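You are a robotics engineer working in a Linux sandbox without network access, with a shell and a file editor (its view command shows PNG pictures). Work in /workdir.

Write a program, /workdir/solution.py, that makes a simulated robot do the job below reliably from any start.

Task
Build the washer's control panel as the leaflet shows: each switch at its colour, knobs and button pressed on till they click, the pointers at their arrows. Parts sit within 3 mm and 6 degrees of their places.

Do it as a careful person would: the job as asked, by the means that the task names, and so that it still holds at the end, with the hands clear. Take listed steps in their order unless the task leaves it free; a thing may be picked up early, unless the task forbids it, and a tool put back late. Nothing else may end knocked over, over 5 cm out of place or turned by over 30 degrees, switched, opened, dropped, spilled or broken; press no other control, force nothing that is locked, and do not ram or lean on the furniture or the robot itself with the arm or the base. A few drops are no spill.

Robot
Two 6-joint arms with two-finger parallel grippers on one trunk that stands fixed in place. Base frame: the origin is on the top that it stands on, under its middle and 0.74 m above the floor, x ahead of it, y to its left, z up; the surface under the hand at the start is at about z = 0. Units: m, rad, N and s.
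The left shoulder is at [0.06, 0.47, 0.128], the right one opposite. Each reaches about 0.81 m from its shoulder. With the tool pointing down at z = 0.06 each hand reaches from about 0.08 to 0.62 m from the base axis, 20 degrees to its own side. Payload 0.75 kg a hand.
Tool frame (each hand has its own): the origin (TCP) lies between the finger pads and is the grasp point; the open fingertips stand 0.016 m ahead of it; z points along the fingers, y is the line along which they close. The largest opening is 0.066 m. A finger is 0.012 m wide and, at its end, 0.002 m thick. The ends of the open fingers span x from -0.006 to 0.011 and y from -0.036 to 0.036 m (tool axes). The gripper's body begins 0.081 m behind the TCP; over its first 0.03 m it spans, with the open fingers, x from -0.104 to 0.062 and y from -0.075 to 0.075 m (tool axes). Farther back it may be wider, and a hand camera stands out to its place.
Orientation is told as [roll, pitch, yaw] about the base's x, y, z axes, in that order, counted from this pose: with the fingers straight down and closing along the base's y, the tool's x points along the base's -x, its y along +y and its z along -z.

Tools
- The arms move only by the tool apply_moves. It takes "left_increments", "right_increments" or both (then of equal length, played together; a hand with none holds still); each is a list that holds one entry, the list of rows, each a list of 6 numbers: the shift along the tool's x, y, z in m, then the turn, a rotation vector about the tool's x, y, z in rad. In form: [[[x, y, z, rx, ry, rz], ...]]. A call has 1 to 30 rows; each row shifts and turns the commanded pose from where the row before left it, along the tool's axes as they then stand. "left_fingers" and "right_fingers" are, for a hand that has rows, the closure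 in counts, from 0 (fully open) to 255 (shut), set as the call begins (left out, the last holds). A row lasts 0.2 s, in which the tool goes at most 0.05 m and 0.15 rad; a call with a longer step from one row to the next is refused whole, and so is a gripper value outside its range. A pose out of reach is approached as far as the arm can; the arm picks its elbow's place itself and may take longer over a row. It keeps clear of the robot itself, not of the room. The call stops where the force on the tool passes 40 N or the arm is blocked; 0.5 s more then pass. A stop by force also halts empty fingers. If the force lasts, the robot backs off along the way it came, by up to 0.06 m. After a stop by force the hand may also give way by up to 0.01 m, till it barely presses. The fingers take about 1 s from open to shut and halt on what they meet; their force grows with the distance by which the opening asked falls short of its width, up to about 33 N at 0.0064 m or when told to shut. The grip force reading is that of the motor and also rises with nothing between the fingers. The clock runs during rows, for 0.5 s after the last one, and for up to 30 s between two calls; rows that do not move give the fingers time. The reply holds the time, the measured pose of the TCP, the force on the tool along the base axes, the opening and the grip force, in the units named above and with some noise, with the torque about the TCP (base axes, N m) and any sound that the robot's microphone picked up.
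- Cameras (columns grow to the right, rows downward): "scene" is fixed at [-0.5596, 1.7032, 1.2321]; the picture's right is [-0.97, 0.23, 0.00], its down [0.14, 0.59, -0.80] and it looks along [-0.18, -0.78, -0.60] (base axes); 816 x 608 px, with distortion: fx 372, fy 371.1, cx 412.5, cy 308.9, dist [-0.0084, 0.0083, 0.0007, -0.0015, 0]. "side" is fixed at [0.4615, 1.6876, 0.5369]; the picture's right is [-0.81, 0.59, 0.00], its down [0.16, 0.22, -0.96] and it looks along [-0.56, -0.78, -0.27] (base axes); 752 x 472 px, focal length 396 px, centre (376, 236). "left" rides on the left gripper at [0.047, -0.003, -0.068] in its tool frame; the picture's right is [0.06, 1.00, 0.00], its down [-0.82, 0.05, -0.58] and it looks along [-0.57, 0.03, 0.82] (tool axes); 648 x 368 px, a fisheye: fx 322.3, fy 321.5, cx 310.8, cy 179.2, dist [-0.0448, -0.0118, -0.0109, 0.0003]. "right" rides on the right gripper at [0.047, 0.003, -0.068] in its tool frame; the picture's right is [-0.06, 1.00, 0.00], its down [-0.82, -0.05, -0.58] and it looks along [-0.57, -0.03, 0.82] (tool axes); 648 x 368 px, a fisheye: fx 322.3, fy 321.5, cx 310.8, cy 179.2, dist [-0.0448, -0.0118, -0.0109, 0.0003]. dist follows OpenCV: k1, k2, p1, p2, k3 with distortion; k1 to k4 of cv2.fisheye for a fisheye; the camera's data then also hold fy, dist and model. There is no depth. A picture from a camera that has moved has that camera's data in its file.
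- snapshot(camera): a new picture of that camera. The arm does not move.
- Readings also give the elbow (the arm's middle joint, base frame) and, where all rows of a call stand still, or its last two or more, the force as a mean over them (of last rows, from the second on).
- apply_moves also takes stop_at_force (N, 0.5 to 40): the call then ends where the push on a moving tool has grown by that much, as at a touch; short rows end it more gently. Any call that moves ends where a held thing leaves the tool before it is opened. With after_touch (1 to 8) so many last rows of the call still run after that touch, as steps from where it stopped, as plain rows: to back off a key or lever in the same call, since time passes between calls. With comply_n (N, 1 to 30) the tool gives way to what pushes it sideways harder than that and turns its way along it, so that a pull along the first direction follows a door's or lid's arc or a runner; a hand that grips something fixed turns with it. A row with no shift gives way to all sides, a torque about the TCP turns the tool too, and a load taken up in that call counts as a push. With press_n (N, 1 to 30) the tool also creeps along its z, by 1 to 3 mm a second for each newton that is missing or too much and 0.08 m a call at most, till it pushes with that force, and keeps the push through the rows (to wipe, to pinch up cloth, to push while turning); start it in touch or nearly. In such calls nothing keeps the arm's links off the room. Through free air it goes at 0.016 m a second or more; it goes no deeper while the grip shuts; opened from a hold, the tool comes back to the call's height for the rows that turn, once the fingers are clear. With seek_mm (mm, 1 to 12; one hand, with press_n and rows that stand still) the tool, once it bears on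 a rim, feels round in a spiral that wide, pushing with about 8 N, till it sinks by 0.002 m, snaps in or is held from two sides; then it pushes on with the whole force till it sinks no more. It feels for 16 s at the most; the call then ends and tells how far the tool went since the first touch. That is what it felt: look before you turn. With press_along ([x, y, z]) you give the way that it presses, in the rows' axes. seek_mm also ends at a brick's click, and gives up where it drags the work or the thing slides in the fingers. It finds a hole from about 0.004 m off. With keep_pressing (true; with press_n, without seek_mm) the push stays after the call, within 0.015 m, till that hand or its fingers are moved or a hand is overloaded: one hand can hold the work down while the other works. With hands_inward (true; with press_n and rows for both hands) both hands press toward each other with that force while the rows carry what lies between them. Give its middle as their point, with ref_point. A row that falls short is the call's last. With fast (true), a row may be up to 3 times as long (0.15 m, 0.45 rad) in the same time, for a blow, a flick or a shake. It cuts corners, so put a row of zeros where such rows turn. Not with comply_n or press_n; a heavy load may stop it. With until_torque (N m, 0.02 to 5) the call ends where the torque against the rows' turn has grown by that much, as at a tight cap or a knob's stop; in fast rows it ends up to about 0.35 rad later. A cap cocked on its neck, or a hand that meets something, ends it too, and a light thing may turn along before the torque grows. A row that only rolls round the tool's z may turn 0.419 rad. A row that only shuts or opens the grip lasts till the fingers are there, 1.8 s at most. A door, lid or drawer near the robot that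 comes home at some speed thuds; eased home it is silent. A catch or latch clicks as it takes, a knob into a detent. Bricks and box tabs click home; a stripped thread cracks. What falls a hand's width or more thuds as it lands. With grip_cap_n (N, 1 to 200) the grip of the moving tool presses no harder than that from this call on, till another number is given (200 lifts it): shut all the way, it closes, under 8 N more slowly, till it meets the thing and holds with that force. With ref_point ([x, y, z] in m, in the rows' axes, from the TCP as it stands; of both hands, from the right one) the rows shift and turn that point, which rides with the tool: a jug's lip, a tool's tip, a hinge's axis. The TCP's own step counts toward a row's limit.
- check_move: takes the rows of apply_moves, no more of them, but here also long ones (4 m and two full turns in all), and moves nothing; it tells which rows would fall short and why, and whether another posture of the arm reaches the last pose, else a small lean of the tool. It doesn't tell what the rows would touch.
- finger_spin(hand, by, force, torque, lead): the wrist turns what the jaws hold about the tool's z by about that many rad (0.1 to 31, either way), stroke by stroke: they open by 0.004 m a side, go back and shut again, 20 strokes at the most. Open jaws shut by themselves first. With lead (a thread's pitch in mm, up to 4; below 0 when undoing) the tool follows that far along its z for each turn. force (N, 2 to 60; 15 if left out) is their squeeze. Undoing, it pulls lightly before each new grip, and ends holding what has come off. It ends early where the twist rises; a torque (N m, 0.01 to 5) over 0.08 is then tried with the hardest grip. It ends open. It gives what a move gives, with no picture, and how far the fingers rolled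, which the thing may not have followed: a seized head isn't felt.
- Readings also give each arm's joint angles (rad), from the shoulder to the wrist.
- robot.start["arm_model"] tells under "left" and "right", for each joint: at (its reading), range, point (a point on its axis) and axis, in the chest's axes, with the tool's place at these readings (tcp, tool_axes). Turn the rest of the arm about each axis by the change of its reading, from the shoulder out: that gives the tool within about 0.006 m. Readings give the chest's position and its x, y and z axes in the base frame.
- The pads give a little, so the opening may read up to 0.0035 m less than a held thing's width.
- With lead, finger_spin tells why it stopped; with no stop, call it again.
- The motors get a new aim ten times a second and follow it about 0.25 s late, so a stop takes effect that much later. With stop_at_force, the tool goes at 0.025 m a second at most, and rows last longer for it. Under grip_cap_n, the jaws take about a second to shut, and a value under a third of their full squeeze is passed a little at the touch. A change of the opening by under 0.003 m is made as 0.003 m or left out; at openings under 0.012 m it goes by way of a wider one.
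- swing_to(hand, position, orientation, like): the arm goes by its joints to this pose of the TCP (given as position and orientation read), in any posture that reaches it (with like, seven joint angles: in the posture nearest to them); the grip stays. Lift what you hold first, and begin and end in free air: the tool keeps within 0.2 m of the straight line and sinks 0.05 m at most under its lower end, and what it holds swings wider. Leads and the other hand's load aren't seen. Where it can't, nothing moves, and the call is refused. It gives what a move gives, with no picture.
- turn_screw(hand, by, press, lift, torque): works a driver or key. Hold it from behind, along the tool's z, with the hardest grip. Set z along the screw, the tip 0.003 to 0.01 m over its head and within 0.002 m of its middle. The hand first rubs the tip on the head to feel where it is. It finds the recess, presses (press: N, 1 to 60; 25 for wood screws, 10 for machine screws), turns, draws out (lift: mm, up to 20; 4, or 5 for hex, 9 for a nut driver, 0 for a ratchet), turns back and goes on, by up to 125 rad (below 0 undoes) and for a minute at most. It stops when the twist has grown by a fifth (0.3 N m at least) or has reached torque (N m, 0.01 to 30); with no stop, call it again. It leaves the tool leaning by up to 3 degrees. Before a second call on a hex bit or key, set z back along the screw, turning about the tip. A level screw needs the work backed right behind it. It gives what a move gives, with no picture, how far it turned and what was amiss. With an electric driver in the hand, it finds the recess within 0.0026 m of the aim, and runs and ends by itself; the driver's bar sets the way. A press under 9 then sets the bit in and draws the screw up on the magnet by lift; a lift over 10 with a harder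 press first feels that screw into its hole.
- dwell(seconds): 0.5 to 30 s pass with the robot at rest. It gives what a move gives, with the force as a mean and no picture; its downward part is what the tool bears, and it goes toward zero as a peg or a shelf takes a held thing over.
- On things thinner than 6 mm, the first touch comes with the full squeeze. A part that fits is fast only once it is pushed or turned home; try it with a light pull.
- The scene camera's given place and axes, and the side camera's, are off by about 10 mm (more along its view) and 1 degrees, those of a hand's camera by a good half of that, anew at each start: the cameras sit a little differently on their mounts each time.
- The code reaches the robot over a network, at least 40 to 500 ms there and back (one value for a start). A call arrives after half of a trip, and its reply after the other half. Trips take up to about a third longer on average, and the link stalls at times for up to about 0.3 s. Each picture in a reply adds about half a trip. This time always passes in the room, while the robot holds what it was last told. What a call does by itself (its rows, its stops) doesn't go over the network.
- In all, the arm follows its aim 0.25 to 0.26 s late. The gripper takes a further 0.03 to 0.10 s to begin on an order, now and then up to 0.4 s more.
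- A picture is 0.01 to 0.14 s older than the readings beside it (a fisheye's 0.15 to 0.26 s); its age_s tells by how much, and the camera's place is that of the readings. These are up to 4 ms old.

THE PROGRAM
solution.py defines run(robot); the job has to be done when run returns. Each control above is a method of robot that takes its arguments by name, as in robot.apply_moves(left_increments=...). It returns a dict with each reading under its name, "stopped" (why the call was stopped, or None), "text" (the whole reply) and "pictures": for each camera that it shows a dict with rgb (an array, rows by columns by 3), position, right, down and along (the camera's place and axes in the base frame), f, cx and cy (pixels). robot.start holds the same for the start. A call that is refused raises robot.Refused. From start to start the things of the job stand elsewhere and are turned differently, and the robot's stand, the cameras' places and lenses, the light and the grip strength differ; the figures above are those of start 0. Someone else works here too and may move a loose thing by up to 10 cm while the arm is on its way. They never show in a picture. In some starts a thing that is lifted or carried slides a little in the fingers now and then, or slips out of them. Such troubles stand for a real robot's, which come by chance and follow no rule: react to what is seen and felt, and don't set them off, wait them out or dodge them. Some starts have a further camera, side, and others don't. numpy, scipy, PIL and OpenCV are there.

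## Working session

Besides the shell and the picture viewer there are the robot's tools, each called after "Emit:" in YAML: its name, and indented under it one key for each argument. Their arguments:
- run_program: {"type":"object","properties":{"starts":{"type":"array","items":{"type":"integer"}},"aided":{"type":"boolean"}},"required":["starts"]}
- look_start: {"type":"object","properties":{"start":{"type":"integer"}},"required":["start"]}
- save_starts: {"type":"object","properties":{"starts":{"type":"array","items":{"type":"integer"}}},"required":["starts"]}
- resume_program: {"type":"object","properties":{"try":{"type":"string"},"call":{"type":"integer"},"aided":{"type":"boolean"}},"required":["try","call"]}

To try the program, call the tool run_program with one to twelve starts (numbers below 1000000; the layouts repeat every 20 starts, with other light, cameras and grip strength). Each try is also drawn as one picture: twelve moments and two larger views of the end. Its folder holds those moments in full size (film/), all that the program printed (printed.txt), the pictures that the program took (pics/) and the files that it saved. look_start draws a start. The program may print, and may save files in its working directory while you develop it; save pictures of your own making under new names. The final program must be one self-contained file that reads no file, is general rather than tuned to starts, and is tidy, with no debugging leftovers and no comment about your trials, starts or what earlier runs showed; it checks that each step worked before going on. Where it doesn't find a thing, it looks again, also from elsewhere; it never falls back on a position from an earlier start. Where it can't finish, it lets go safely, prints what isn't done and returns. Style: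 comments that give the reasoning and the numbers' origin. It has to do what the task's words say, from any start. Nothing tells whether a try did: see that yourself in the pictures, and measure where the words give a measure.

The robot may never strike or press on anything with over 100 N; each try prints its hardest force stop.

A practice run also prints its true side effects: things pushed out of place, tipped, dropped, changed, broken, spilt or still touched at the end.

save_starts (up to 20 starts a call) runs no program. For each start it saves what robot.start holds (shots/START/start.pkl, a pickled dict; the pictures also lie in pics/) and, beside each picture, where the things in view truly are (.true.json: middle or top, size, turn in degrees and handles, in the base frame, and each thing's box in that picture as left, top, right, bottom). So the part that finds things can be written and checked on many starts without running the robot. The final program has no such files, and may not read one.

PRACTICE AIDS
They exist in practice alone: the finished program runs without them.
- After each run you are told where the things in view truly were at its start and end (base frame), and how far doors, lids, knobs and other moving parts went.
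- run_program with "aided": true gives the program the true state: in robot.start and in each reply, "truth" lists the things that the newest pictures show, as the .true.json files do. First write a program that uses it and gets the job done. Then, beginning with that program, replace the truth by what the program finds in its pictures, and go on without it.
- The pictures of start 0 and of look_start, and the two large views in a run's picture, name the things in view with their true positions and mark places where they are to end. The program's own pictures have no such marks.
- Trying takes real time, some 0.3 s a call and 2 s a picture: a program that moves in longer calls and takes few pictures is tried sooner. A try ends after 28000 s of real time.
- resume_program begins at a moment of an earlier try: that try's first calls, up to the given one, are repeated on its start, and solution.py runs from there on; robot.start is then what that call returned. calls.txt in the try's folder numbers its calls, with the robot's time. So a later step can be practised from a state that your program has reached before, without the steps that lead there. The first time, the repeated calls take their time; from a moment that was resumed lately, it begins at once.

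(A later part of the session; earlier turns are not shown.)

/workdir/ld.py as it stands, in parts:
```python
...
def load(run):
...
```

Emit:
run_program:
  starts: [122,125,127,128,130,131,132,133,134,137,138,139]
  aided: true

```text
start 122: the program ran to its end; ended at 1177 s after 670 calls; force stops 0; side effects: none; picture: runs/008_start122/film.png
truly, at the start (base frame, m): panel chassis middle [0.296, -0.066, 0.021], turned 4.0 degrees; blue switch middle [0.397, 0.356, 0.026], turned -82.0 degrees; red switch middle [0.329, 0.282, 0.026], turned 86.0 degrees; black switch middle [0.379, 0.146, 0.022], turned 99.0 degrees; yellow switch middle [0.251, 0.292, 0.026], turned 95.0 degrees; green switch middle [0.216, 0.206, 0.026], turned 143.0 degrees; printed fascia middle [0.332, -0.381, 0.025], turned 0.0 degrees; small knob middle [0.22, -0.27, 0.014], turned -65.0 degrees; small knob middle [0.28, -0.269, 0.014], turned 179.0 degrees; large knob middle [0.332, -0.27, 0.014], turned -75.0 degrees; small knob middle [0.395, -0.291, 0.014], turned 86.0 degrees; start button middle [0.444, -0.27, 0.012], turned -90.0 degrees; beige knob tray middle [0.332, -0.315, 0.007], turned -90.0 degrees; beige switch tray middle [0.332, 0.295, 0.006], turned -90.0 degrees; blue tape gun middle [0.111, 0.694, 0.029], turned 10.0 degrees
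truly, at the end (base frame, m): panel chassis middle [0.234, -0.046, 0.021], turned 26.0 degrees; blue switch middle [0.141, -0.084, 0.029], turned 26.0 degrees; red switch middle [0.188, -0.062, 0.029], turned 26.0 degrees; black switch middle [0.239, -0.038, 0.029], turned 26.0 degrees; yellow switch middle [0.288, -0.014, 0.029], turned 25.0 degrees; green switch middle [0.329, 0.006, 0.029], turned 26.0 degrees; printed fascia middle [0.234, -0.046, 0.045], turned 26.0 degrees; small knob middle [0.191, -0.066, 0.048], turned 26.0 degrees; small knob middle [0.291, -0.018, 0.048], turned 25.0 degrees; large knob middle [0.241, -0.042, 0.048], turned 26.0 degrees; small knob middle [0.143, -0.089, 0.048], turned 27.0 degrees; start button middle [0.331, 0.001, 0.046], turned -76.0 degrees; beige knob tray middle [0.332, -0.315, 0.007], turned -90.0 degrees; beige switch tray middle [0.332, 0.295, 0.006], turned -90.0 degrees; blue tape gun middle [0.111, 0.694, 0.029], turned 10.0 degrees
Fitting the button: the button isn't in the fingers
The panel is built.

start 125: the program ran to its end; ended at 1037 s after 583 calls; force stops 0; side effects: none; picture: runs/008_start125/film.png
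truly, at the start (base frame, m): panel chassis middle [0.242, 0.111, 0.021], turned -157.0 degrees; blue switch middle [0.391, 0.447, 0.026], turned -85.0 degrees; red switch middle [0.326, 0.401, 0.026], turned -90.0 degrees; black switch middle [0.346, 0.291, 0.026], turned -108.0 degrees; yellow switch middle [0.214, 0.419, 0.026], turned 134.0 degrees; green switch middle [0.227, 0.308, 0.026], turned -121.0 degrees; printed fascia middle [0.426, -0.32, 0.024], turned 0.0 degrees; small knob middle [0.283, -0.056, 0.01], turned 124.0 degrees; small knob middle [0.25, -0.161, 0.014], turned -128.0 degrees; large knob middle [0.296, -0.219, 0.014], turned -7.0 degrees; small knob middle [0.369, -0.193, 0.014], turned -147.0 degrees; start button middle [0.419, -0.184, 0.012], turned -88.0 degrees; beige knob tray middle [0.309, -0.233, 0.007], turned -88.0 degrees; panel leaflet middle [0.592, 0.09, 0.133], turned -90.0 degrees; beige switch tray middle [0.324, 0.39, 0.006], turned -93.0 degrees
truly, at the end (base frame, m): panel chassis middle [0.26, 0.034, 0.021], turned 166.0 degrees; blue switch middle [0.356, 0.004, 0.029], turned 166.0 degrees; red switch middle [0.305, 0.017, 0.029], turned 166.0 degrees; black switch middle [0.251, 0.031, 0.029], turned 166.0 degrees; yellow switch middle [0.197, 0.045, 0.029], turned 166.0 degrees; green switch middle [0.153, 0.056, 0.029], turned 166.0 degrees; printed fascia middle [0.26, 0.034, 0.045], turned 166.0 degrees; small knob middle [0.198, 0.049, 0.048], turned 166.0 degrees; small knob middle [0.306, 0.022, 0.048], turned 167.0 degrees; large knob middle [0.252, 0.035, 0.048], turned 167.0 degrees; small knob middle [0.357, 0.009, 0.048], turned 167.0 degrees; start button middle [0.155, 0.061, 0.046],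 turned 88.0 degrees; beige switch tray middle [0.324, 0.39, 0.006], turned -93.0 degrees; beige knob tray middle [0.309, -0.233, 0.007], turned -88.0 degrees; panel leaflet middle [0.592, 0.09, 0.133], turned -90.0 degrees
The panel is built.

start 127: the program ran to its end; ended at 1328 s after 684 calls; force stops 0; side effects: none; picture: runs/008_start127/film.png
truly, at the start (base frame, m): panel chassis middle [0.303, -0.029, 0.021], turned 180.0 degrees; blue switch middle [0.433, 0.424, 0.026], turned -82.0 degrees; red switch middle [0.34, 0.343, 0.026], turned 121.0 degrees; black switch middle [0.433, 0.304, 0.026], turned -86.0 degrees; yellow switch middle [0.288, 0.394, 0.026], turned -76.0 degrees; green switch middle [0.282, 0.197, 0.022], turned 33.0 degrees; printed fascia middle [0.328, -0.41, 0.021], turned 22.0 degrees; small knob middle [0.271, -0.207, 0.014], turned 47.0 degrees; small knob middle [0.326, -0.19, 0.014], turned -130.0 degrees; large knob middle [0.385, -0.26, 0.014], turned 29.0 degrees; small knob middle [0.451, -0.185, 0.014], turned -18.0 degrees; start button middle [0.494, -0.22, 0.012], turned -90.0 degrees; beige knob tray middle [0.382, -0.265, 0.007], turned -90.0 degrees; panel leaflet middle [0.642, 0.04, 0.133], turned -90.0 degrees; beige switch tray middle [0.368, 0.363, 0.006], turned -90.0 degrees
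truly, at the end (base frame, m): panel chassis middle [0.258, 0.005, 0.021], turned -167.0 degrees; blue switch middle [0.357, 0.023, 0.029], turned -167.0 degrees; red switch middle [0.306, 0.011, 0.029], turned -167.0 degrees; black switch middle [0.252, -0.001, 0.029], turned -166.0 degrees; yellow switch middle [0.198, -0.014, 0.029], turned -167.0 degrees; green switch middle [0.154, -0.024, 0.029], turned -167.0 degrees; printed fascia middle [0.259, 0.006, 0.045], turned -167.0 degrees; small knob middle [0.305, 0.016, 0.048], turned -166.0 degrees; small knob middle [0.356, 0.028, 0.048], turned -165.0 degrees; large knob middle [0.251, 0.003, 0.048], turned -166.0 degrees; small knob middle [0.197, -0.009, 0.048], turned -167.0 degrees; start button middle [0.153, -0.019, 0.046], turned 103.0 degrees; beige switch tray middle [0.368, 0.363, 0.006], turned -90.0 degrees; beige knob tray middle [0.382, -0.265, 0.007], turned -90.0 degrees
The panel is built.

start 128: the program ran to its end; ended at 1152 s after 649 calls; force stops 0; side effects: none; picture: runs/008_start128/film.png
truly, at the start (base frame, m): panel chassis middle [0.281, 0.073, 0.021], turned -147.0 degrees; blue switch middle [0.397, 0.456, 0.026], turned -82.0 degrees; red switch middle [0.327, 0.394, 0.026], turned -100.0 degrees; black switch middle [0.361, 0.306, 0.026], turned -119.0 degrees; yellow switch middle [0.258, 0.408, 0.026], turned 91.0 degrees; green switch middle [0.233, 0.229, 0.022], turned 145.0 degrees; printed fascia middle [0.376, -0.331, 0.025], turned -13.0 degrees; small knob middle [0.22, -0.17, 0.014], turned -65.0 degrees; small knob middle [0.276, -0.14, 0.014], turned -130.0 degrees; large knob middle [0.332, -0.17, 0.014], turned -75.0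 degrees; small knob middle [0.397, -0.185, 0.014], turned -110.0 degrees; start button middle [0.444, -0.17, 0.012], turned -90.0 degrees; beige knob tray middle [0.332, -0.215, 0.007], turned -90.0 degrees; panel leaflet middle [0.596, 0.097, 0.133], turned -91.0 degrees; beige switch tray middle [0.332, 0.395, 0.006], turned -90.0 degrees
truly, at the end (base frame, m): panel chassis middle [0.29, -0.011, 0.021], turned 178.0 degrees; blue switch middle [0.39, -0.02, 0.029], turned 178.0 degrees; red switch middle [0.338, -0.017, 0.029], turned 178.0 degrees; black switch middle [0.282, -0.015, 0.029], turned 178.0 degrees; yellow switch middle [0.227, -0.013, 0.029], turned 178.0 degrees; green switch middle [0.182, -0.011, 0.029], turned 178.0 degrees; printed fascia middle [0.29, -0.01, 0.045], turned 178.0 degrees; small knob middle [0.338, -0.012, 0.048], turned 178.0 degrees; small knob middle [0.39, -0.015, 0.048], turned 178.0 degrees; large knob middle [0.282, -0.01, 0.048], turned 178.0 degrees; small knob middle [0.227, -0.008, 0.048], turned 178.0 degrees; start button middle [0.182, -0.006, 0.046], turned 80.0 degrees; beige switch tray middle [0.332, 0.395, 0.006], turned -90.0 degrees; beige knob tray middle [0.332, -0.215, 0.007], turned -90.0 degrees; panel leaflet middle [0.596, 0.097, 0.133], turned -91.0 degrees
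The panel is built.

start 130: the program ran to its end; ended at 1244 s after 707 calls; force stops 0; side effects: none; picture: runs/008_start130/film.png
truly, at the start (base frame, m): panel chassis middle [0.296, 0.063, 0.021], turned 12.0 degrees; blue switch middle [0.391, 0.446, 0.026], turned -85.0 degrees; red switch middle [0.317, 0.389, 0.026], turned -103.0 degrees; black switch middle [0.354, 0.3, 0.026], turned -67.0 degrees; yellow switch middle [0.215, 0.422, 0.026], turned 150.0 degrees; green switch middle [0.24, 0.343, 0.026], turned -99.0 degrees; printed fascia middle [0.319, -0.312, 0.025], turned 14.0 degrees; small knob middle [0.22, -0.17, 0.014], turned -65.0 degrees; small knob middle [0.276, -0.14, 0.014], turned -130.0 degrees; large knob middle [0.332, -0.17, 0.014], turned -75.0 degrees; small knob middle [0.355, -0.115, 0.014], turned 30.0 degrees; start button middle [0.444, -0.17, 0.012], turned -90.0 degrees; beige knob tray middle [0.332, -0.215, 0.007], turned -90.0 degrees; panel leaflet middle [0.592, 0.09, 0.133], turned -90.0 degrees; beige switch tray middle [0.322, 0.389, 0.006], turned -93.0 degrees
truly, at the end (base frame, m): panel chassis middle [0.234, -0.007, 0.021], turned 22.0 degrees; blue switch middle [0.14, -0.04, 0.029], turned 22.0 degrees; red switch middle [0.188, -0.02, 0.029], turned 22.0 degrees; black switch middle [0.24, 0.001, 0.029], turned 22.0 degrees; yellow switch middle [0.291, 0.022, 0.029], turned 22.0 degrees; green switch middle [0.332, 0.039, 0.029], turned 23.0 degrees; printed fascia middle [0.234, -0.006, 0.045], turned 22.0 degrees; small knob middle [0.19, -0.025, 0.048], turned 23.0 degrees; small knob middle [0.142, -0.045, 0.048], turned 22.0 degrees; large knob middle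 [0.242, -0.003, 0.048], turned 22.0 degrees; small knob middle [0.293, 0.018, 0.048], turned 23.0 degrees; start button middle [0.334, 0.034, 0.046], turned -71.0 degrees; beige switch tray middle [0.322, 0.389, 0.006], turned -93.0 degrees; beige knob tray middle [0.332, -0.212, 0.007], turned -90.0 degrees; panel leaflet middle [0.592, 0.09, 0.133], turned -90.0 degrees
The panel is built.

start 131: the program ran to its end; ended at 1144 s after 662 calls; force stops 0; side effects: none; picture: runs/008_start131/film.png
truly, at the start (base frame, m): panel chassis middle [0.342, 0.082, 0.021], turned -45.0 degrees; blue switch middle [0.397, 0.456, 0.026], turned -82.0 degrees; red switch middle [0.333, 0.425, 0.026], turned 25.0 degrees; black switch middle [0.373, 0.292, 0.026], turned -76.0 degrees; yellow switch middle [0.217, 0.363, 0.026], turned 123.0 degrees; green switch middle [0.228, 0.314, 0.026], turned 87.0 degrees; printed fascia middle [0.317, -0.278, 0.025], turned 4.0 degrees; small knob middle [0.221, -0.194, 0.014], turned 5.0 degrees; small knob middle [0.253, -0.14, 0.014], turned -126.0 degrees; large knob middle [0.311, -0.167, 0.014], turned -71.0 degrees; small knob middle [0.368, -0.102, 0.014], turned 146.0 degrees; start button middle [0.422, -0.16, 0.012], turned -86.0 degrees; panel leaflet middle [0.592, 0.09, 0.133], turned -90.0 degrees; beige knob tray middle [0.313, -0.212, 0.007], turned -86.0 degrees; beige switch tray middle [0.332, 0.395, 0.006], turned -90.0 degrees
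truly, at the end (base frame, m): panel chassis middle [0.253, -0.026, 0.021], turned 9.0 degrees; blue switch middle [0.154, -0.036, 0.029], turned 9.0 degrees; red switch middle [0.205, -0.029, 0.029], turned 9.0 degrees; black switch middle [0.261, -0.019, 0.029], turned 9.0 degrees; yellow switch middle [0.315, -0.01, 0.029], turned 9.0 degrees; green switch middle [0.359, -0.003, 0.029], turned 10.0 degrees; printed fascia middle [0.254, -0.025, 0.045], turned 9.0 degrees; small knob middle [0.155, -0.041, 0.048], turned 9.0 degrees; small knob middle [0.206, -0.034, 0.048], turned 9.0 degrees; large knob middle [0.262, -0.024, 0.048], turned 9.0 degrees; small knob middle [0.316, -0.015, 0.048], turned 9.0 degrees; start button middle [0.36, -0.008, 0.046], turned -74.0 degrees; beige switch tray middle [0.332, 0.395, 0.006], turned -90.0 degrees; beige knob tray middle [0.313, -0.212, 0.007], turned -86.0 degrees; panel leaflet middle [0.592, 0.09, 0.133], turned -90.0 degrees
The panel is built.

start 132: the program ran to its end; ended at 1244 s after 714 calls; force stops 0; side effects: none; picture: runs/008_start132/film.png
truly, at the start (base frame, m): panel chassis middle [0.31, 0.048, 0.021], turned 27.0 degrees; blue switch middle [0.397, 0.456, 0.026], turned -82.0 degrees; red switch middle [0.337, 0.374, 0.026], turned 34.0 degrees; black switch middle [0.394, 0.222, 0.022], turned -71.0 degrees; yellow switch middle [0.252, 0.426, 0.026], turned -76.0 degrees; green switch middle [0.224, 0.227, 0.022], turned -19.0 degrees; printed fascia middle [0.323, -0.279, 0.025], turned -1.0 degrees; small knob middle [0.236, -0.195, 0.014], turned 61.0 degrees; small knob middle [0.268, -0.137, 0.014], turned -131.0 degrees; large knob middle [0.324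, -0.168, 0.014], turned -76.0 degrees; small knob middle [0.402, -0.118, 0.014], turned 33.0 degrees; start button middle [0.436, -0.169, 0.012], turned -91.0 degrees; beige knob tray middle [0.323, -0.213, 0.007], turned -91.0 degrees; panel leaflet middle [0.592, 0.09, 0.133], turned -90.0 degrees; beige switch tray middle [0.332, 0.395, 0.006], turned -90.0 degrees
truly, at the end (base frame, m): panel chassis middle [0.319, -0.017, 0.021], turned -2.0 degrees; blue switch middle [0.22, -0.009, 0.029], turned -2.0 degrees; red switch middle [0.272, -0.01, 0.029], turned -2.0 degrees; black switch middle [0.328, -0.012, 0.029], turned -2.0 degrees; yellow switch middle [0.383, -0.014, 0.029], turned -2.0 degrees; green switch middle [0.428, -0.015, 0.029], turned -2.0 degrees; printed fascia middle [0.32, -0.016, 0.045], turned -2.0 degrees; small knob middle [0.272, -0.015, 0.048], turned -3.0 degrees; small knob middle [0.22, -0.014, 0.048], turned -2.0 degrees; large knob middle [0.327, -0.017, 0.048], turned -2.0 degrees; small knob middle [0.383, -0.019, 0.048], turned 0.0 degrees; start button middle [0.427, -0.02, 0.046], turned -94.0 degrees; beige switch tray middle [0.332, 0.395, 0.006], turned -90.0 degrees; beige knob tray middle [0.323, -0.213, 0.007], turned -91.0 degrees; panel leaflet middle [0.592, 0.09, 0.133], turned -90.0 degrees
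Fitting the button: the button couldn't be made out
The panel is built.

start 133: the program ran to its end; ended at 1119 s after 647 calls; force stops 0; side effects: none; picture: runs/008_start133/film.png
truly, at the start (base frame, m): panel chassis middle [0.36, 0.106, 0.021], turned -24.0 degrees; blue switch middle [0.436, 0.455, 0.026], turned -79.0 degrees; red switch middle [0.391, 0.37, 0.026], turned -12.0 degrees; black switch middle [0.456, 0.303, 0.026], turned -115.0 degrees; yellow switch middle [0.277, 0.346, 0.026], turned -149.0 degrees; green switch middle [0.274, 0.283, 0.026], turned 93.0 degrees; printed fascia middle [0.382, -0.281, 0.025], turned 0.0 degrees; small knob middle [0.303, -0.206, 0.014], turned -52.0 degrees; small knob middle [0.327, -0.109, 0.014], turned 111.0 degrees; large knob middle [0.385, -0.197, 0.014], turned -119.0 degrees; small knob middle [0.45, -0.055, 0.01], turned -110.0 degrees; start button middle [0.494, -0.17, 0.012], turned -90.0 degrees; beige knob tray middle [0.382, -0.215, 0.007], turned -90.0 degrees; beige switch tray middle [0.374, 0.39, 0.006], turned -87.0 degrees; panel leaflet middle [0.648, 0.093, 0.133], turned -90.0 degrees
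truly, at the end (base frame, m): panel chassis middle [0.252, 0.003, 0.021], turned 11.0 degrees; blue switch middle [0.153, -0.011, 0.029], turned 11.0 degrees; red switch middle [0.204, -0.001, 0.029], turned 11.0 degrees; black switch middle [0.259, 0.01, 0.029], turned 11.0 degrees; yellow switch middle [0.313, 0.021, 0.029], turned 11.0 degrees; green switch middle [0.357, 0.029, 0.029], turned 11.0 degrees; printed fascia middle [0.252, 0.003, 0.045], turned 11.0 degrees; small knob middle [0.205, -0.006, 0.048], turned 11.0 degrees; small knob middle [0.154, -0.016, 0.048], turned 11.0 degrees; large knob middle [0.26, 0.005, 0.048], turned 11.0 degrees; small knob middle [0.314, 0.016, 0.048], turned 11.0 degrees; start button middle [0.358, 0.024, 0.046], turned -79.0 degrees; beige switch tray middle [0.374, 0.391, 0.006], turned -87.0 degrees; beige knob tray middle [0.382, -0.215, 0.007], turned -90.0 degrees; panel leaflet middle [0.648, 0.093, 0.133], turned -90.0 degrees
The panel is built.

start 134: the program ran to its end; ended at 1306 s after 740 calls; force stops 0; side effects: none; picture: runs/008_start134/film.png
truly, at the start (base frame, m): panel chassis middle [0.353, 0.112, 0.021], turned 129.0 degrees; blue switch middle [0.392, 0.456, 0.026], turned -83.0 degrees; red switch middle [0.307, 0.432, 0.026], turned 1.0 degrees; black switch middle [0.404, 0.288, 0.026], turned 124.0 degrees; yellow switch middle [0.247, 0.428, 0.026], turned -77.0 degrees; green switch middle [0.248, 0.292, 0.026], turned 113.0 degrees; printed fascia middle [0.278, -0.335, 0.024], turned 162.0 degrees; small knob middle [0.22, -0.17, 0.014], turned -65.0 degrees; small knob middle [0.253, -0.111, 0.014], turned 175.0 degrees; large knob middle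 [0.332, -0.17, 0.014], turned -75.0 degrees; small knob middle [0.357, -0.109, 0.014], turned -77.0 degrees; start button middle [0.444, -0.17, 0.012], turned -90.0 degrees; beige knob tray middle [0.332, -0.215, 0.007], turned -90.0 degrees; panel leaflet middle [0.592, 0.09, 0.133], turned -90.0 degrees; beige switch tray middle [0.327, 0.396, 0.006], turned -91.0 degrees
truly, at the end (base frame, m): panel chassis middle [0.259, 0.066, 0.021], turned 166.0 degrees; blue switch middle [0.355, 0.037, 0.029], turned 167.0 degrees; red switch middle [0.305, 0.05, 0.029], turned 166.0 degrees; black switch middle [0.25, 0.064, 0.029], turned 166.0 degrees; yellow switch middle [0.197, 0.076, 0.029], turned 166.0 degrees; green switch middle [0.153, 0.087, 0.029], turned 166.0 degrees; printed fascia middle [0.26, 0.067, 0.045], turned 166.0 degrees; small knob middle [0.218, -0.182, 0.019], turned 0.0 degrees; small knob middle [0.253, -0.093, 0.019], turned 174.0 degrees; large knob middle [0.326, -0.109, 0.014], turned 73.0 degrees; small knob middle [0.356, 0.042, 0.048], turned 165.0 degrees; start button middle [0.396, -0.131, 0.015], turned -27.0 degrees; beige switch tray middle [0.327, 0.396, 0.006], turned -91.0 degrees; beige knob tray middle [0.329, -0.207, 0.007], turned -91.0 degrees; panel leaflet middle [0.592, 0.09, 0.133], turned -90.0 degrees
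Fitting the small knob: the small knob is nowhere to be seen
Fitting the small knob: the small knob is nowhere to be seen
Fitting the small knob: the small knob is nowhere to be seen
Fitting the small knob: the small knob is nowhere to be seen
Fitting the small knob: the small knob is nowhere to be seen
Fitting the small knob: the small knob is nowhere to be seen
Stopped: the small knob couldn't be fitted
Not fitted: small knob, large knob, small knob, button

start 137: the program ran to its end; ended at 1604 s after 811 calls; force stops 0; side effects: none; picture: runs/008_start137/film.png
truly, at the start (base frame, m): panel chassis middle [0.231, 0.127, 0.021], turned 6.0 degrees; blue switch middle [0.389, 0.468, 0.026], turned -85.0 degrees; red switch middle [0.339, 0.411, 0.026], turned -49.0 degrees; black switch middle [0.373, 0.311, 0.026], turned 83.0 degrees; yellow switch middle [0.232, 0.431, 0.026], turned -47.0 degrees; green switch middle [0.261, 0.373, 0.026], turned 18.0 degrees; printed fascia middle [0.34, -0.32, 0.025], turned 36.0 degrees; small knob middle [0.22, -0.17, 0.014], turned -65.0 degrees; small knob middle [0.276, -0.14, 0.014], turned -130.0 degrees; large knob middle [0.33, -0.112, 0.014], turned 4.0 degrees; small knob middle [0.382, -0.114, 0.014], turned -117.0 degrees; start button middle [0.444, -0.17, 0.012], turned -90.0 degrees; beige knob tray middle [0.332, -0.215, 0.007], turned -90.0 degrees; panel leaflet middle [0.597, 0.106, 0.133], turned -91.0 degrees; beige switch tray middle [0.321, 0.411, 0.006], turned -93.0 degrees
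truly, at the end (base frame, m): panel chassis middle [0.273, -0.024, 0.021], turned 0.0 degrees; blue switch middle [0.174, -0.018, 0.029], turned 0.0 degrees; red switch middle [0.226, -0.019, 0.029], turned 0.0 degrees; black switch middle [0.282, -0.019, 0.029], turned -1.0 degrees; yellow switch middle [0.336, -0.02, 0.029], turned 0.0 degrees; green switch middle [0.382, -0.02, 0.029], turned -1.0 degrees; printed fascia middle [0.274, -0.024, 0.045], turned -1.0 degrees; small knob middle [0.336, -0.025, 0.048], turned 0.0 degrees; small knob middle [0.174, -0.023, 0.048], turned -1.0 degrees; large knob middle [0.282, -0.024, 0.048], turned -2.0 degrees; small knob middle [0.226, -0.024, 0.048], turned 0.0 degrees; start button middle [0.382, -0.025, 0.046], turned -91.0 degrees; beige switch tray middle [0.321, 0.411, 0.006], turned -93.0 degrees; beige knob tray middle [0.332, -0.213, 0.007], turned -90.0 degrees; panel leaflet middle [0.597, 0.106, 0.133], turned -91.0 degrees
Fitting the button: the button couldn't be made out
The panel is built.

start 138: the program ran to its end; ended at 1383 s after 665 calls; force stops 0; side effects: none; picture: runs/008_start138/film.png
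truly, at the start (base frame, m): panel chassis middle [0.248, 0.032, 0.021], turned 119.0 degrees; blue switch middle [0.397, 0.406, 0.026], turned -82.0 degrees; red switch middle [0.327, 0.344, 0.026], turned -100.0 degrees; black switch middle [0.359, 0.284, 0.026], turned 93.0 degrees; yellow switch middle [0.232, 0.379, 0.026], turned 115.0 degrees; green switch middle [0.278, 0.31, 0.026], turned 92.0 degrees; printed fascia middle [0.286, -0.347, 0.025], turned 167.0 degrees; small knob middle [0.225, -0.164, 0.014], turned -15.0 degrees; small knob middle [0.288, -0.164, 0.014], turned 53.0 degrees; large knob middle [0.332, -0.22, 0.014], turned -75.0 degrees; small knob middle [0.388, -0.19, 0.014], turned -30.0 degrees; start button middle [0.444, -0.22, 0.012], turned -90.0 degrees; beige knob tray middle [0.332, -0.265, 0.007], turned -90.0 degrees; panel leaflet middle [0.592, 0.04, 0.133], turned -90.0 degrees; beige switch tray middle [0.332, 0.345, 0.006], turned -90.0 degrees
truly, at the end (base frame, m): panel chassis middle [0.248, 0.032, 0.021], turned 119.0 degrees; blue switch middle [0.293, -0.057, 0.029], turned 119.0 degrees; red switch middle [0.267, -0.012, 0.029], turned 119.0 degrees; black switch middle [0.24, 0.037, 0.029], turned 120.0 degrees; yellow switch middle [0.213, 0.085, 0.029], turned 119.0 degrees; green switch middle [0.19, 0.124, 0.029], turned 119.0 degrees; printed fascia middle [0.249, 0.032, 0.045], turned 120.0 degrees; small knob middle [0.271, -0.01, 0.048], turned 120.0 degrees; small knob middle [0.297, -0.054, 0.048], turned 120.0 degrees; large knob middle [0.244, 0.04, 0.048], turned 120.0 degrees; small knob middle [0.217, 0.087, 0.048], turned 120.0 degrees; start button middle [0.195, 0.126, 0.046], turned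 33.0 degrees; beige switch tray middle [0.332, 0.345, 0.006], turned -90.0 degrees; beige knob tray middle [0.328, -0.269, 0.007], turned -90.0 degrees; panel leaflet middle [0.592, 0.04, 0.133], turned -90.0 degrees
The panel is built.

start 139: the program ran to its end; ended at 1320 s after 741 calls; force stops 0; side effects: none; picture: runs/008_start139/film.png
truly, at the start (base frame, m): panel chassis middle [0.302, 0.145, 0.021], turned -13.0 degrees; blue switch middle [0.397, 0.456, 0.026], turned -82.0 degrees; red switch middle [0.327, 0.394, 0.026], turned -100.0 degrees; black switch middle [0.37, 0.327, 0.026], turned 56.0 degrees; yellow switch middle [0.243, 0.442, 0.026], turned 123.0 degrees; green switch middle [0.298, 0.304, 0.026], turned 57.0 degrees; printed fascia middle [0.399, -0.309, 0.025], turned 158.0 degrees; small knob middle [0.239, -0.052, 0.01], turned -45.0 degrees; small knob middle [0.276, -0.14, 0.014], turned -130.0 degrees; large knob middle [0.344, -0.037, 0.01], turned 10.0 degrees; small knob middle [0.394, -0.126, 0.014], turned 106.0 degrees; start button middle [0.444, -0.17, 0.012], turned -90.0 degrees; beige switch tray middle [0.332, 0.395, 0.006], turned -90.0 degrees; beige knob tray middle [0.332, -0.215, 0.007], turned -90.0 degrees; panel leaflet middle [0.601, 0.084, 0.133], turned -90.0 degrees
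truly, at the end (base frame, m): panel chassis middle [0.222, 0.022, 0.021], turned 31.0 degrees; blue switch middle [0.134, -0.025, 0.029], turned 31.0 degrees; red switch middle [0.178, 0.002, 0.029], turned 31.0 degrees; black switch middle [0.226, 0.03, 0.029], turned 31.0 degrees; yellow switch middle [0.273, 0.06, 0.029], turned 31.0 degrees; green switch middle [0.312, 0.082, 0.029], turned 31.0 degrees; printed fascia middle [0.222, 0.023, 0.045], turned 31.0 degrees; small knob middle [0.276, 0.055, 0.048], turned 32.0 degrees; small knob middle [0.136, -0.029, 0.048], turned 31.0 degrees; large knob middle [0.228, 0.026, 0.048], turned 31.0 degrees; small knob middle [0.181, -0.002, 0.048], turned 32.0 degrees; start button middle [0.314, 0.078, 0.046], turned -56.0 degrees; beige switch tray middle [0.332, 0.395, 0.006], turned -90.0 degrees; beige knob tray middle [0.332, -0.218, 0.007], turned -91.0 degrees; panel leaflet middle [0.601, 0.084, 0.133], turned -90.0 degrees
Fitting the black switch: it doesn't sit in its place
Fitting the button: the button couldn't be made out
The panel is built.
```

```bash
cd /workdir; grep -v '  z\|sliding\|calibrated\|sight' runs/008_start134/notes.txt | cut -c1-190 | sed -n '1,16p;50,140p'
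```

```text
[3 6] fingers left 0.96 [ 6.6  3.5 -0.9  0.2  0.2  0.2] [101.1 102.4  95.6]
[37 81] fingers right 0.97 [-7.2  2.5 -3.3 -0.5 -0.4  0.2] [87.4 84.4 77.5]
[56 119] tray [(array([325., 395.]), np.float64(0.0))]
[56 119] tray [(array([ 332.5, -215. ]), np.float64(0.0))]
[56 119] surveyed fascia w0.88 n275 [ 278 -332   12] 162 err [ 1.  -1.  -1.3 -0.  -2.6 -0.5] tilt9
[56 119] surveyed blue switch w0.75 n47 [388 455   2] -83 err [ 0.4  1.2 -2.2  0.4 -0.1  0.1] tilt0
[56 119] surveyed red switch w0.76 n58 [307 427   1] 2 err [ 0.2 -0.1 -2.8 -0.2  0.   0.7] tilt0
[56 119] surveyed black switch w0.55 n18 [407 290   2] -146 err [ 0.1  2.  -1.7  0.   0.1 89.6] tilt0
[56 119] surveyed yellow switch w0.76 n47 [241 426   3] -77 err [ 0.2 -0.7 -1.1 -0.4 -0.   0.1] tilt0
[56 119] surveyed green switch w0.68 n33 [253 292   2] 112 err [-2.3  0.5 -2.3 -0.   0.3 -0.9] tilt0
[56 119] surveyed button w0.57 n36 [ 446 -169    2] 1 err [-1.1  2.  -2.2 -0.1  0.1 90.8] tilt0
[56 119] surveyed large knob w0.66 n62 [ 335 -170    1] -77 err [ 0.8  2.6 -3.  -0.  -0.2 -2.2] tilt0
[56 119] surveyed small knob w0.69 n63 [ 360 -108    1] -80 err [-0.4  2.9 -2.7  0.2  0.  -2.6] tilt0
[56 119] surveyed small knob w0.61 n63 [ 255 -111    1] 177 err [-1.8 -0.4 -2.8  0.1  0.5  2.3] tilt0
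[56 119] surveyed small knob w0.55 n58 [ 220 -169    2] -61 err [-1.   0.9 -1.9  0.1  0.1  3.8] tilt0
[57 145] grasp blue switch cost 3.60 tilt/gap/rolls/stretch -17.00 2.44 [2.2 0. ] [354.2 512.8]
[229 432] panel chassis w0.81 n367 [353 113  -1] 129 err [ 0.7 -0.1 -0.6 -0.   0.1  0.3] tilt0
[229 432] CONFIRM yellow switch w0.79 n80 [313 161   7] 129 err [ 0.8 -0.6  0.1 -1.1  0.3  0.4] tilt0 [-0.2 -0.1  0.7 -1.   0.2  0.2]
[229 432] grasp green switch cost 1.42 tilt/gap/rolls/stretch 0.00 3.50 [-0.4  0. ] [283.1 371.9]
[233 437] hover green switch w0.80 n103 [253 294   3] 113 err [ 0.2 -0.5 -1.2 -0.2  0.1 -0.2] tilt0
[239 448]   at grasp [-0.7  0.   0.6  0.2  0.3  0.3]
[240 450]   closed 22.80 [-0.4 -0.1  1.1  0.2  0.4 -0.1]
[244 456] held green switch w0.73 n80 [285 197  26] 129 err [ 0.2 -0.7 -0.2 -0.2  1.2  0.2] tilt1 [ 0.2 -0.2 -1.9  0.1  1.1  0.2]
[244 456] panel chassis w0.76 n283 [353 113  -1] 129 err [ 0.2 -0.6 -0.6 -0.1  0.2  0.3] tilt0
[266 487] panel chassis w0.76 n406 [353 112   0] 129 err [ 0.2 -0.3 -0.2 -0.1  0.2  0.2] tilt0
[266 487] CONFIRM green switch w0.79 n80 [285 196   7] 130 err [ 0.6 -0.3 -0.4 -0.8 -0.3  0.8] tilt0 [-0.2  0.   0.2 -0.7 -0.5  0.5]
[266 487] plan 0.00 [('left', array([132.5,  27. ,  26. ]), array([-127.3, -127.3]))]
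[266 487] grasp chassis cost 0.38 tilt/gap/rolls/stretch 9.00 14.75 [2.7 1.5] [385.9 346.2]
[269 493] panel chassis w0.68 n165 [353 113   0] 129 err [ 0.6 -0.1 -0.5 -0.   0.   0.2] tilt0
[275 504]   at grasp [ 0.8 -0.2 -0.7 -0.2 -0.   0.3]
[276 506]   closed 10.80 [ 0.7 -0.2 -0.2 -0.2 -0.   0.1]
[283 520]   beyond [-0.9 -3.1  0.8  0.6 -0.9 -1.2] [ 7.5 10.6  3.4] 10.80
[309 583] panel chassis w0.75 n201 [260  67   0] 166 err [-0.6 -1.7  0.1 -0.   0.   0.4] tilt0
[309 583] CONFIRM blue switch w0.10 n3 [358  44   7] 166 err [-1.1 -0.9  0.3 -0.2 -0.3  0.2] tilt0 [-0.4  0.2  0.2 -0.2 -0.3 -0.2]
[309 583] panel chassis w0.75 n201 [260  67   0] 166 err [-0.6 -1.7  0.1 -0.   0.   0.4] tilt0
[309 583] CONFIRM red switch w0.65 n52 [307  57   7] 167 err [-0.6 -2.  -0.  -0.4 -0.5  0.9] tilt0 [-0.6 -0.8 -0.2 -0.4 -0.5  0.5]
[309 583] panel chassis w0.75 n201 [260  67   0] 166 err [-0.6 -1.7  0.1 -0.   0.   0.4] tilt0
[309 583] CONFIRM black switch w0.69 n50 [253  69   7] 168 err [-1.  -1.5  0.5  0.5 -0.7  1.8] tilt0 [-0.4 -0.   0.4  0.5 -0.8  1.5]
[309 583] panel chassis w0.75 n201 [260  67   0] 166 err [-0.6 -1.7  0.1 -0.   0.   0.4] tilt0
[309 583] CONFIRM yellow switch w0.66 n47 [199  83   7] 167 err [-0.5 -2.1 -0.1 -0.2  0.1  0.5] tilt0 [-0.4 -0.7 -0.2 -0.2  0.1  0.1]
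[309 583] panel chassis w0.75 n201 [260  67   0] 166 err [-0.6 -1.7  0.1 -0.   0.   0.4] tilt0
[309 583] CONFIRM green switch w0.00 n0 [155  93   7] 166 err [-0.5 -1.   0.1 -0.   0.   0.4] tilt0 [-0. -0.  0.  0. -0.  0.]
[309 583] panel chassis w0.71 n339 [260  68   0] 167 err [-0.8 -1.9  0.2 -0.  -0.2  0.5] tilt0
[309 583] CONFIRM blue switch w0.68 n51 [358  45   7] 168 err [-1.4 -2.   0.3  0.   0.7  2.4] tilt0 [-0.5 -0.5  0.4  0.1  0.9  1.8]
[309 583] panel chassis w0.71 n339 [260  68   0] 167 err [-0.8 -1.9  0.2 -0.  -0.2  0.5] tilt0
[309 583] CONFIRM green switch w0.65 n63 [155  93   7] 166 err [-0.7 -1.2  0.3  0.6  0.4  0.4] tilt0 [-0.  -0.2 -0.1  0.6  0.5 -0.1]
[309 583] INSPECTED, unseen: []
[309 583] grasp fascia cost 3.71 tilt/gap/rolls/stretch 9.00 18.44 [0.3 1.3] [262.1 555.4]
[314 596] panel chassis w0.82 n308 [260  68   0] 166 err [-0.3 -1.9  0.1  0.  -0.1  0.4] tilt0
[314 596] grasp fascia cost 3.70 tilt/gap/rolls/stretch 9.00 18.44 [0.3 1.3] [262.1 555.3]
[319 604] hover fascia w0.86 n190 [ 279 -332   13] 162 err [-0.3 -1.8 -1.2  0.  -3.  -0.5] tilt9
[325 617]   at grasp [ 0.   0.1  1.6  0.3  0.4 -0.1]
[326 618]   closed 5.20 [ 0.1  0.1  1.8  0.3  0.6 -0.1]
[332 631] held fascia w0.70 n103 [261  66  63] 166 err [-0.8 -1.1  0.6  1.1  0.7  0.2] tilt1 [-0.5  0.2 -0.6  0.2  0.5 -0.2]
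[357 668] CONFIRM fascia w0.73 n185 [261  68  35] 167 err [-0.4 -1.   0.1 -0.2 -0.2  0.6] tilt0 [-0.7 -0.3  0.5 -0.2 -0.   0.2]
[357 668] grasp small knob cost 4.47 tilt/gap/rolls/stretch -25.00 3.40 [-2.4 -0.1] [529.6 521.1]
[362 679] hover small knob w0.74 n130 [ 357 -107    3] -76 err [-1.5  0.9 -1.2 -0.6  0.4  0.8] tilt0
[368 690]   at grasp [-0.7  0.6  0.6 -0.1 -0.9 -0. ]
[369 696]   closed 30.40 [-0.7  0.3  0.9 -0.4 -0.8 -0.2]
[373 705] held small knob w0.66 n97 [356  43  64] 165 err [-1.  -2.7  0.  -0.4 -1.  -0. ] tilt2 [ 0.3  0.6 -0.8 -0.8 -0.9 -1.4]
[373 705] panel fascia w0.74 n126 [260  68  34] 167 err [-0.  -1.1 -0.6 -0.  -0.1  0.5] tilt0
[388 725] held small knob w0.63 n93 [358  45  39] 165 err [-0.6 -2.4 -0.2 -0.5  0.1 -0.9] tilt1 [ 0.6  1.8 -0.3 -0.2 -1.2 -2.7]
[388 725] panel fascia w0.60 n105 [260  68  34] 167 err [-0.2 -0.9 -0.4 -0.2 -0.1  0.7] tilt0
[388 725]   pointer 1.64 [-0.3 -0.4  1.  -0.3  0.2 -1.6]
[389 727]   press 0.00 [ 2.3  3.5 11.8] 27.60 
[390 728]   press -0.09 [ 2.6  3.6 13. ] 27.60 
[391 730]   press 0.02 [ 1.9  2.5 13.7] 27.60 
[392 731]   press 0.12 [ 1.6  2.1 15.3] 27.50 
[393 732]   press 0.22 [-0.4 -1.  15.1] 27.50 
[394 733]   press 0.13 [-1.3 -2.1 16.5] 27.50 
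[395 734]   press 0.04 [ 0.3  1.1 19.2] 27.50 
[396 736]   press 0.04 [-0.7 -0.4 20. ] 27.50 
[397 737] HEARD snap
[397 737]   press -0.96 [-2.5 -3.4 20.1] 27.50 snap
[403 745] panel fascia w0.87 n118 [261  68  34] 167 err [-0.3 -1.  -0.3  0.  -0.1  0.5] tilt0
[403 745] CONFIRM small knob w0.64 n97 [358  44  37] 166 err [-1.  -2.5 -0.7  0.2  0.3  0.9] tilt0 [ 0.1  0.5 -0.7  0.2  0.4 -0.6]
[403 745] grasp small knob cost 1.24 tilt/gap/rolls/stretch 25.00 9.21 [2.1 2.8] [337.2 505.8]
[407 754] hover small knob w0.34 n56 [253 -93   3] 178 err [-0.3  0.3  0.3  0.  -0.2  4. ] tilt25
[412 766] searched small knob w0.34 n46 [256 -91   2] 173 err [-2.4 -2.3 -0.6 -0.1 -0.1 -1.3] tilt25
[414 769] searched small knob w0.22 n15 [ 323 -100    1] 135 err [-70.1  -0.2  -2.1  -0.    0.2 -39.3] tilt25
[416 771] searched small knob w0.25 n13 [251 -88   2] -175 err [ 2.9 -5.2 -1.3 -0.1  0.1 11.3] tilt25
[418 774] searched small knob w0.39 n52 [252 -93   2] -177 err [ 1.1  0.3 -0.9 -0.1 -0.3  9.4] tilt25
[420 776] searched small knob w0.20 n12 [ 334 -104    2] 177 err [-81.3   2.9  -1.   -0.    0.    2.8] tilt25
[422 780] searched small knob w0.26 n22 [254 -90   1] -176 err [-0.5 -3.  -1.8 -0.2 -0.  10.1] tilt25
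[424 783] searched small knob w0.35 n46 [258 -90   2] 168 err [-4.2 -3.1 -0.5  0.   0.  -6.4] tilt25
[426 785] searched small knob w0.36 n52 [259 -92   2] 163 err [ -5.5  -1.1  -0.5   0.1  -0.3 -11.5] tilt25
[430 794] searched small knob w0.38 n51 [253 -91   2] -178 err [ 0.5 -1.5 -0.9 -0.3 -0.3  8.2] tilt25
[432 797] searched small knob w0.13 n16 [ 161 -463    1] -106 err [ -57.5 -280.7    2.1   -0.     0.1 -105.9] tilt90
[434 800] searched small knob w0.18 n11 [250 -92   2] 98 err [  3.   -0.6  -1.4  -0.   -0.1 -75.8] tilt25
[436 803] searched small knob w0.34 n34 [250 -92   2] -168 err [ 3.6 -1.1 -0.8 -0.1 -0.3 17.5] tilt25
[438 806] searched small knob w0.38 n52 [255 -92   4] 176 err [-1.6 -0.9  0.9 -0.2 -0.3  2.3] tilt25
[440 808] searched small knob w0.37 n49 [253 -95   2] -179 err [-0.1  1.8 -0.6 -0.2  0.1  6.7] tilt25
[442 814] searched small knob w0.42 n56 [256 -93   1] 168 err [-3.3 -0.2 -1.7 -0.2 -0.3 -5.5] tilt25
[444 817] searched small knob w0.17 n17 [ 233 -316    2] -117 err [  14.6 -133.9    2.8    0.1    0.3 -117.3] tilt90
[446 820] searched small knob w0.29 n35 [ 395 -133    1] 4 err [-145.4   25.    -2.1    0.4    0.4 -170.1] tilt25
[448 823] searched small knob w0.43 n56 [252 -95   1] -179 err [ 0.7  1.8 -2.2 -0.5 -0.6  7. ] tilt25
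[450 826] searched small knob w0.37 n47 [258 -93   2] 165 err [-5.2 -0.5 -0.8 -0.3  0.1 -9.3] tilt25
[452 828] searched small knob w0.21 n14 [ 227 -194    1] 61 err [  9.4 -12.5   1.6  -0.    0.   61.1] tilt90
[452 828] TROUBLE small knob the small knob is nowhere to be seen
[457 836] grasp small knob cost 1.24 tilt/gap/rolls/stretch 25.00 9.21 [2.1 2.8] [337.2 505.8]
[463 847] hover small knob w0.34 n56 [253 -93   3] 177 err [-0.4  0.2 -0.2  0.  -0.3  3.2] tilt25
[468 858] searched small knob w0.34 n46 [255 -91   3] 172 err [-2.1 -2.  -0.4 -0.1 -0.1 -1.9] tilt25
[470 862] searched small knob w0.21 n15 [323 -99   1] 147 err [-70.1  -0.8  -2.3   0.1   0.2 -27.1] tilt25
[472 864] searched small knob w0.25 n15 [251 -87   2] -173 err [ 2.7 -5.7 -1.2 -0.1  0.1 12.6] tilt25
[474 867] searched small knob w0.37 n49 [252 -93   2] -178 err [ 1.3 -0.2 -1.2 -0.1 -0.3  8.3] tilt25
[476 870] searched small knob w0.23 n10 [126 146   1] -114 err [249.2 -41.3 -37.   -0.    0.   80.8] tilt0
[478 873] searched small knob w0.28 n8 [ 325 -105    3] -125 err [-73.3   4.9   0.1  -0.   -0.1  60.6] tilt25
```

View /workdir/runs/008_start134/film.png

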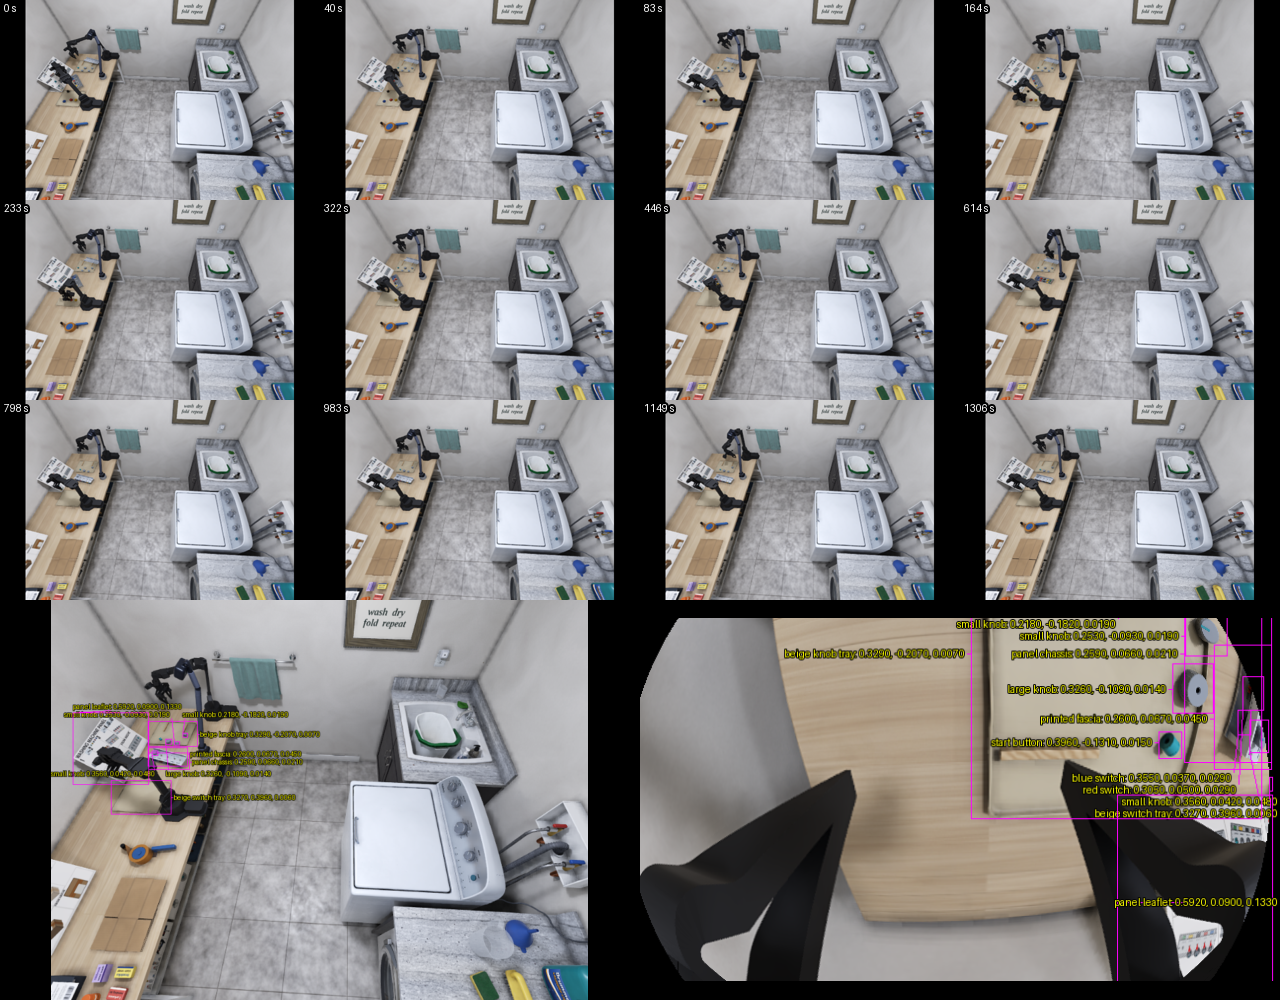

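```bash
cd /workdir && cat rv.py; cat > h1.py <<'E'
import pickle,sys,numpy as np
L=pickle.load(open(sys.argv[1]+'/log.pkl','rb'))
keys=sys.argv[2].split(',')
last={}
for i,e in enumerate(L):
    T=e['r'].get('truth')
    if not T: continue
    for t in T:
        if any(k in t['name'] for k in keys):
            key=t['name']; c=np.array(t['centre']); seen=last.setdefault(key,[])
            if not any(np.linalg.norm(c-s)<0.0015 for s in seen):
                seen.append(c); print(i,e['name'],key,(c*1e3).round(),t['yaw'],t['tilt'])
E
python3 h1.py runs/008_start134 knob,button,fascia
```

```text
from lib import *
import types,re
def note(*a): pass
def tpose(t):
    if 'fascia' in t['name']: return frame(t['centre'], rot(Z * t['yaw'] * DEG) @ rot(-X * t['tilt'] * DEG)) @ frame([0, 0, -0.0105])
    return upright([t['centre'][0], t['centre'][1], t['foot_top_z'][0]], t['yaw'] * DEG) @ frame([0, -0.0052 if 'switch' in t['name'] else 0, 0])
def getlog(run): return pickle.load(open(f'/workdir/runs/{run}/log.pkl','rb'))
def mkview(L,i):
    l=L[i]; v=l['view']; p=dict(l['r']['pictures'][v['side']]); p['rgb']=cv2.imdecode(np.frombuffer(p['png'],np.uint8),1)
    tool=v['base_cam']@v['cam_tool']
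    h=types.SimpleNamespace(balance=v['balance'],joints=v['joints'],cam_tool=v['cam_tool'],width=v['width'],side=v['side'],tool=tool,pose_at=lambda j:tool)
    w=View(p,h); w.truth=l['r'].get('truth') or []; w.i=i; w.tool=tool; return w
def tagged(run):
    """(index, kind, rest of the line) for notes that came from a view"""
    for ln in open(f'/workdir/runs/{run}/notes.txt'):
        m=re.match(r'\[(\d+) \d+\] (held|CONFIRM|hover|panel|searched|sight|CHECK|sits|seen) (.*)',ln)
        if m: yield int(m[1]),m[2],m[3]
def tr(v,name,near=None):
    T=[t for t in v.truth if name in t['name'] and 'tray' not in t['name']]
    if not T: return None
    return T[0] if near is None else min(T,key=lambda t:np.linalg.norm(np.array(t['centre'])-near))
R7=['007_start%d'%s for s in (101,104,107,108,113,115)]
0 start printed fascia [ 278. -335.   24.] 162.0 9
0 start small knob [ 220. -170.   14.] -65.0 0
0 start small knob [ 253. -111.   14.] 175.0 0
0 start large knob [ 332. -170.   14.] -75.0 0
0 start small knob [ 357. -109.   14.] -77.0 0
0 start start button [ 444. -170.   12.] -90.0 0
0 start beige knob tray [ 332. -215.    7.] -90.0 0
327 apply_moves printed fascia [ 276. -336.  100.] 162.0 9
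328 apply_moves printed fascia [ 276. -168.   93.] -151.0 10
329 apply_moves printed fascia [ 316. -167.   91.] 149.0 10
330 apply_moves printed fascia [260.  64.  94.] 166.0 1
331 apply_moves printed fascia [260.  65.  73.] 166.0 1
333 apply_moves printed fascia [258.  66.  70.] 166.0 0
334 apply_moves printed fascia [259.  66.  67.] 166.0 0
335 apply_moves printed fascia [259.  67.  64.] 166.0 0
336 apply_moves printed fascia [260.  67.  61.] 166.0 0
337 apply_moves printed fascia [259.  66.  57.] 166.0 0
339 apply_moves printed fascia [259.  66.  55.] 166.0 1
341 apply_moves printed fascia [259.  66.  53.] 166.0 1
342 apply_moves printed fascia [259.  69.  60.] 166.0 0
344 apply_moves printed fascia [260.  70.  61.] 166.0 3
345 apply_moves printed fascia [259.  65.  51.] 167.0 1
346 apply_moves printed fascia [259.  65.  49.] 166.0 1
347 apply_moves printed fascia [260.  67.  49.] 166.0 1
348 apply_moves printed fascia [259.  65.  45.] 166.0 0
351 apply_moves printed fascia [260.  67.  45.] 166.0 0
369 apply_moves small knob [ 219. -174.   14.] -65.0 0
369 apply_moves small knob [ 253. -115.   14.] 175.0 0
369 apply_moves large knob [ 331. -174.   14.] -75.0 0
369 apply_moves small knob [ 357. -111.   14.] -77.0 0
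369 apply_moves start button [ 443. -174.   12.] -90.0 0
369 apply_moves beige knob tray [ 331. -219.    7.] -90.0 0
370 apply_moves small knob [ 218. -180.   22.] 58.0 137
370 apply_moves small knob [253. -93.  19.] 174.0 25
370 apply_moves large knob [ 327. -110.   19.] 72.0 179
370 apply_moves small knob [ 357. -109.   87.] -78.0 3
370 apply_moves start button [ 427. -133.   17.] 180.0 110
370 apply_moves beige knob tray [ 329. -207.    7.] -91.0 0
371 apply_moves small knob [ 218. -182.   19.] 0.0 90
371 apply_moves large knob [ 326. -109.   14.] 73.0 180
371 apply_moves small knob [353.  40.  86.] 165.0 2
371 apply_moves start button [ 396. -131.   15.] -27.0 86
372 apply_moves small knob [354.  41.  75.] 165.0 2
374 apply_moves small knob [356.  42.  72.] 166.0 2
375 apply_moves small knob [355.  42.  69.] 166.0 2
376 apply_moves small knob [355.  41.  66.] 166.0 1
377 apply_moves small knob [355.  41.  64.] 166.0 1
378 apply_moves small knob [356.  42.  63.] 166.0 1
380 apply_moves small knob [356.  42.  61.] 166.0 1
381 apply_moves small knob [356.  42.  59.] 166.0 1
382 apply_moves small knob [356.  43.  57.] 166.0 1
383 apply_moves small knob [356.  42.  55.] 166.0 1
384 apply_moves small knob [356.  42.  53.] 166.0 1
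386 apply_moves small knob [356.  43.  49.] 166.0 2
392 apply_moves small knob [357.  45.  49.] 165.0 2
```

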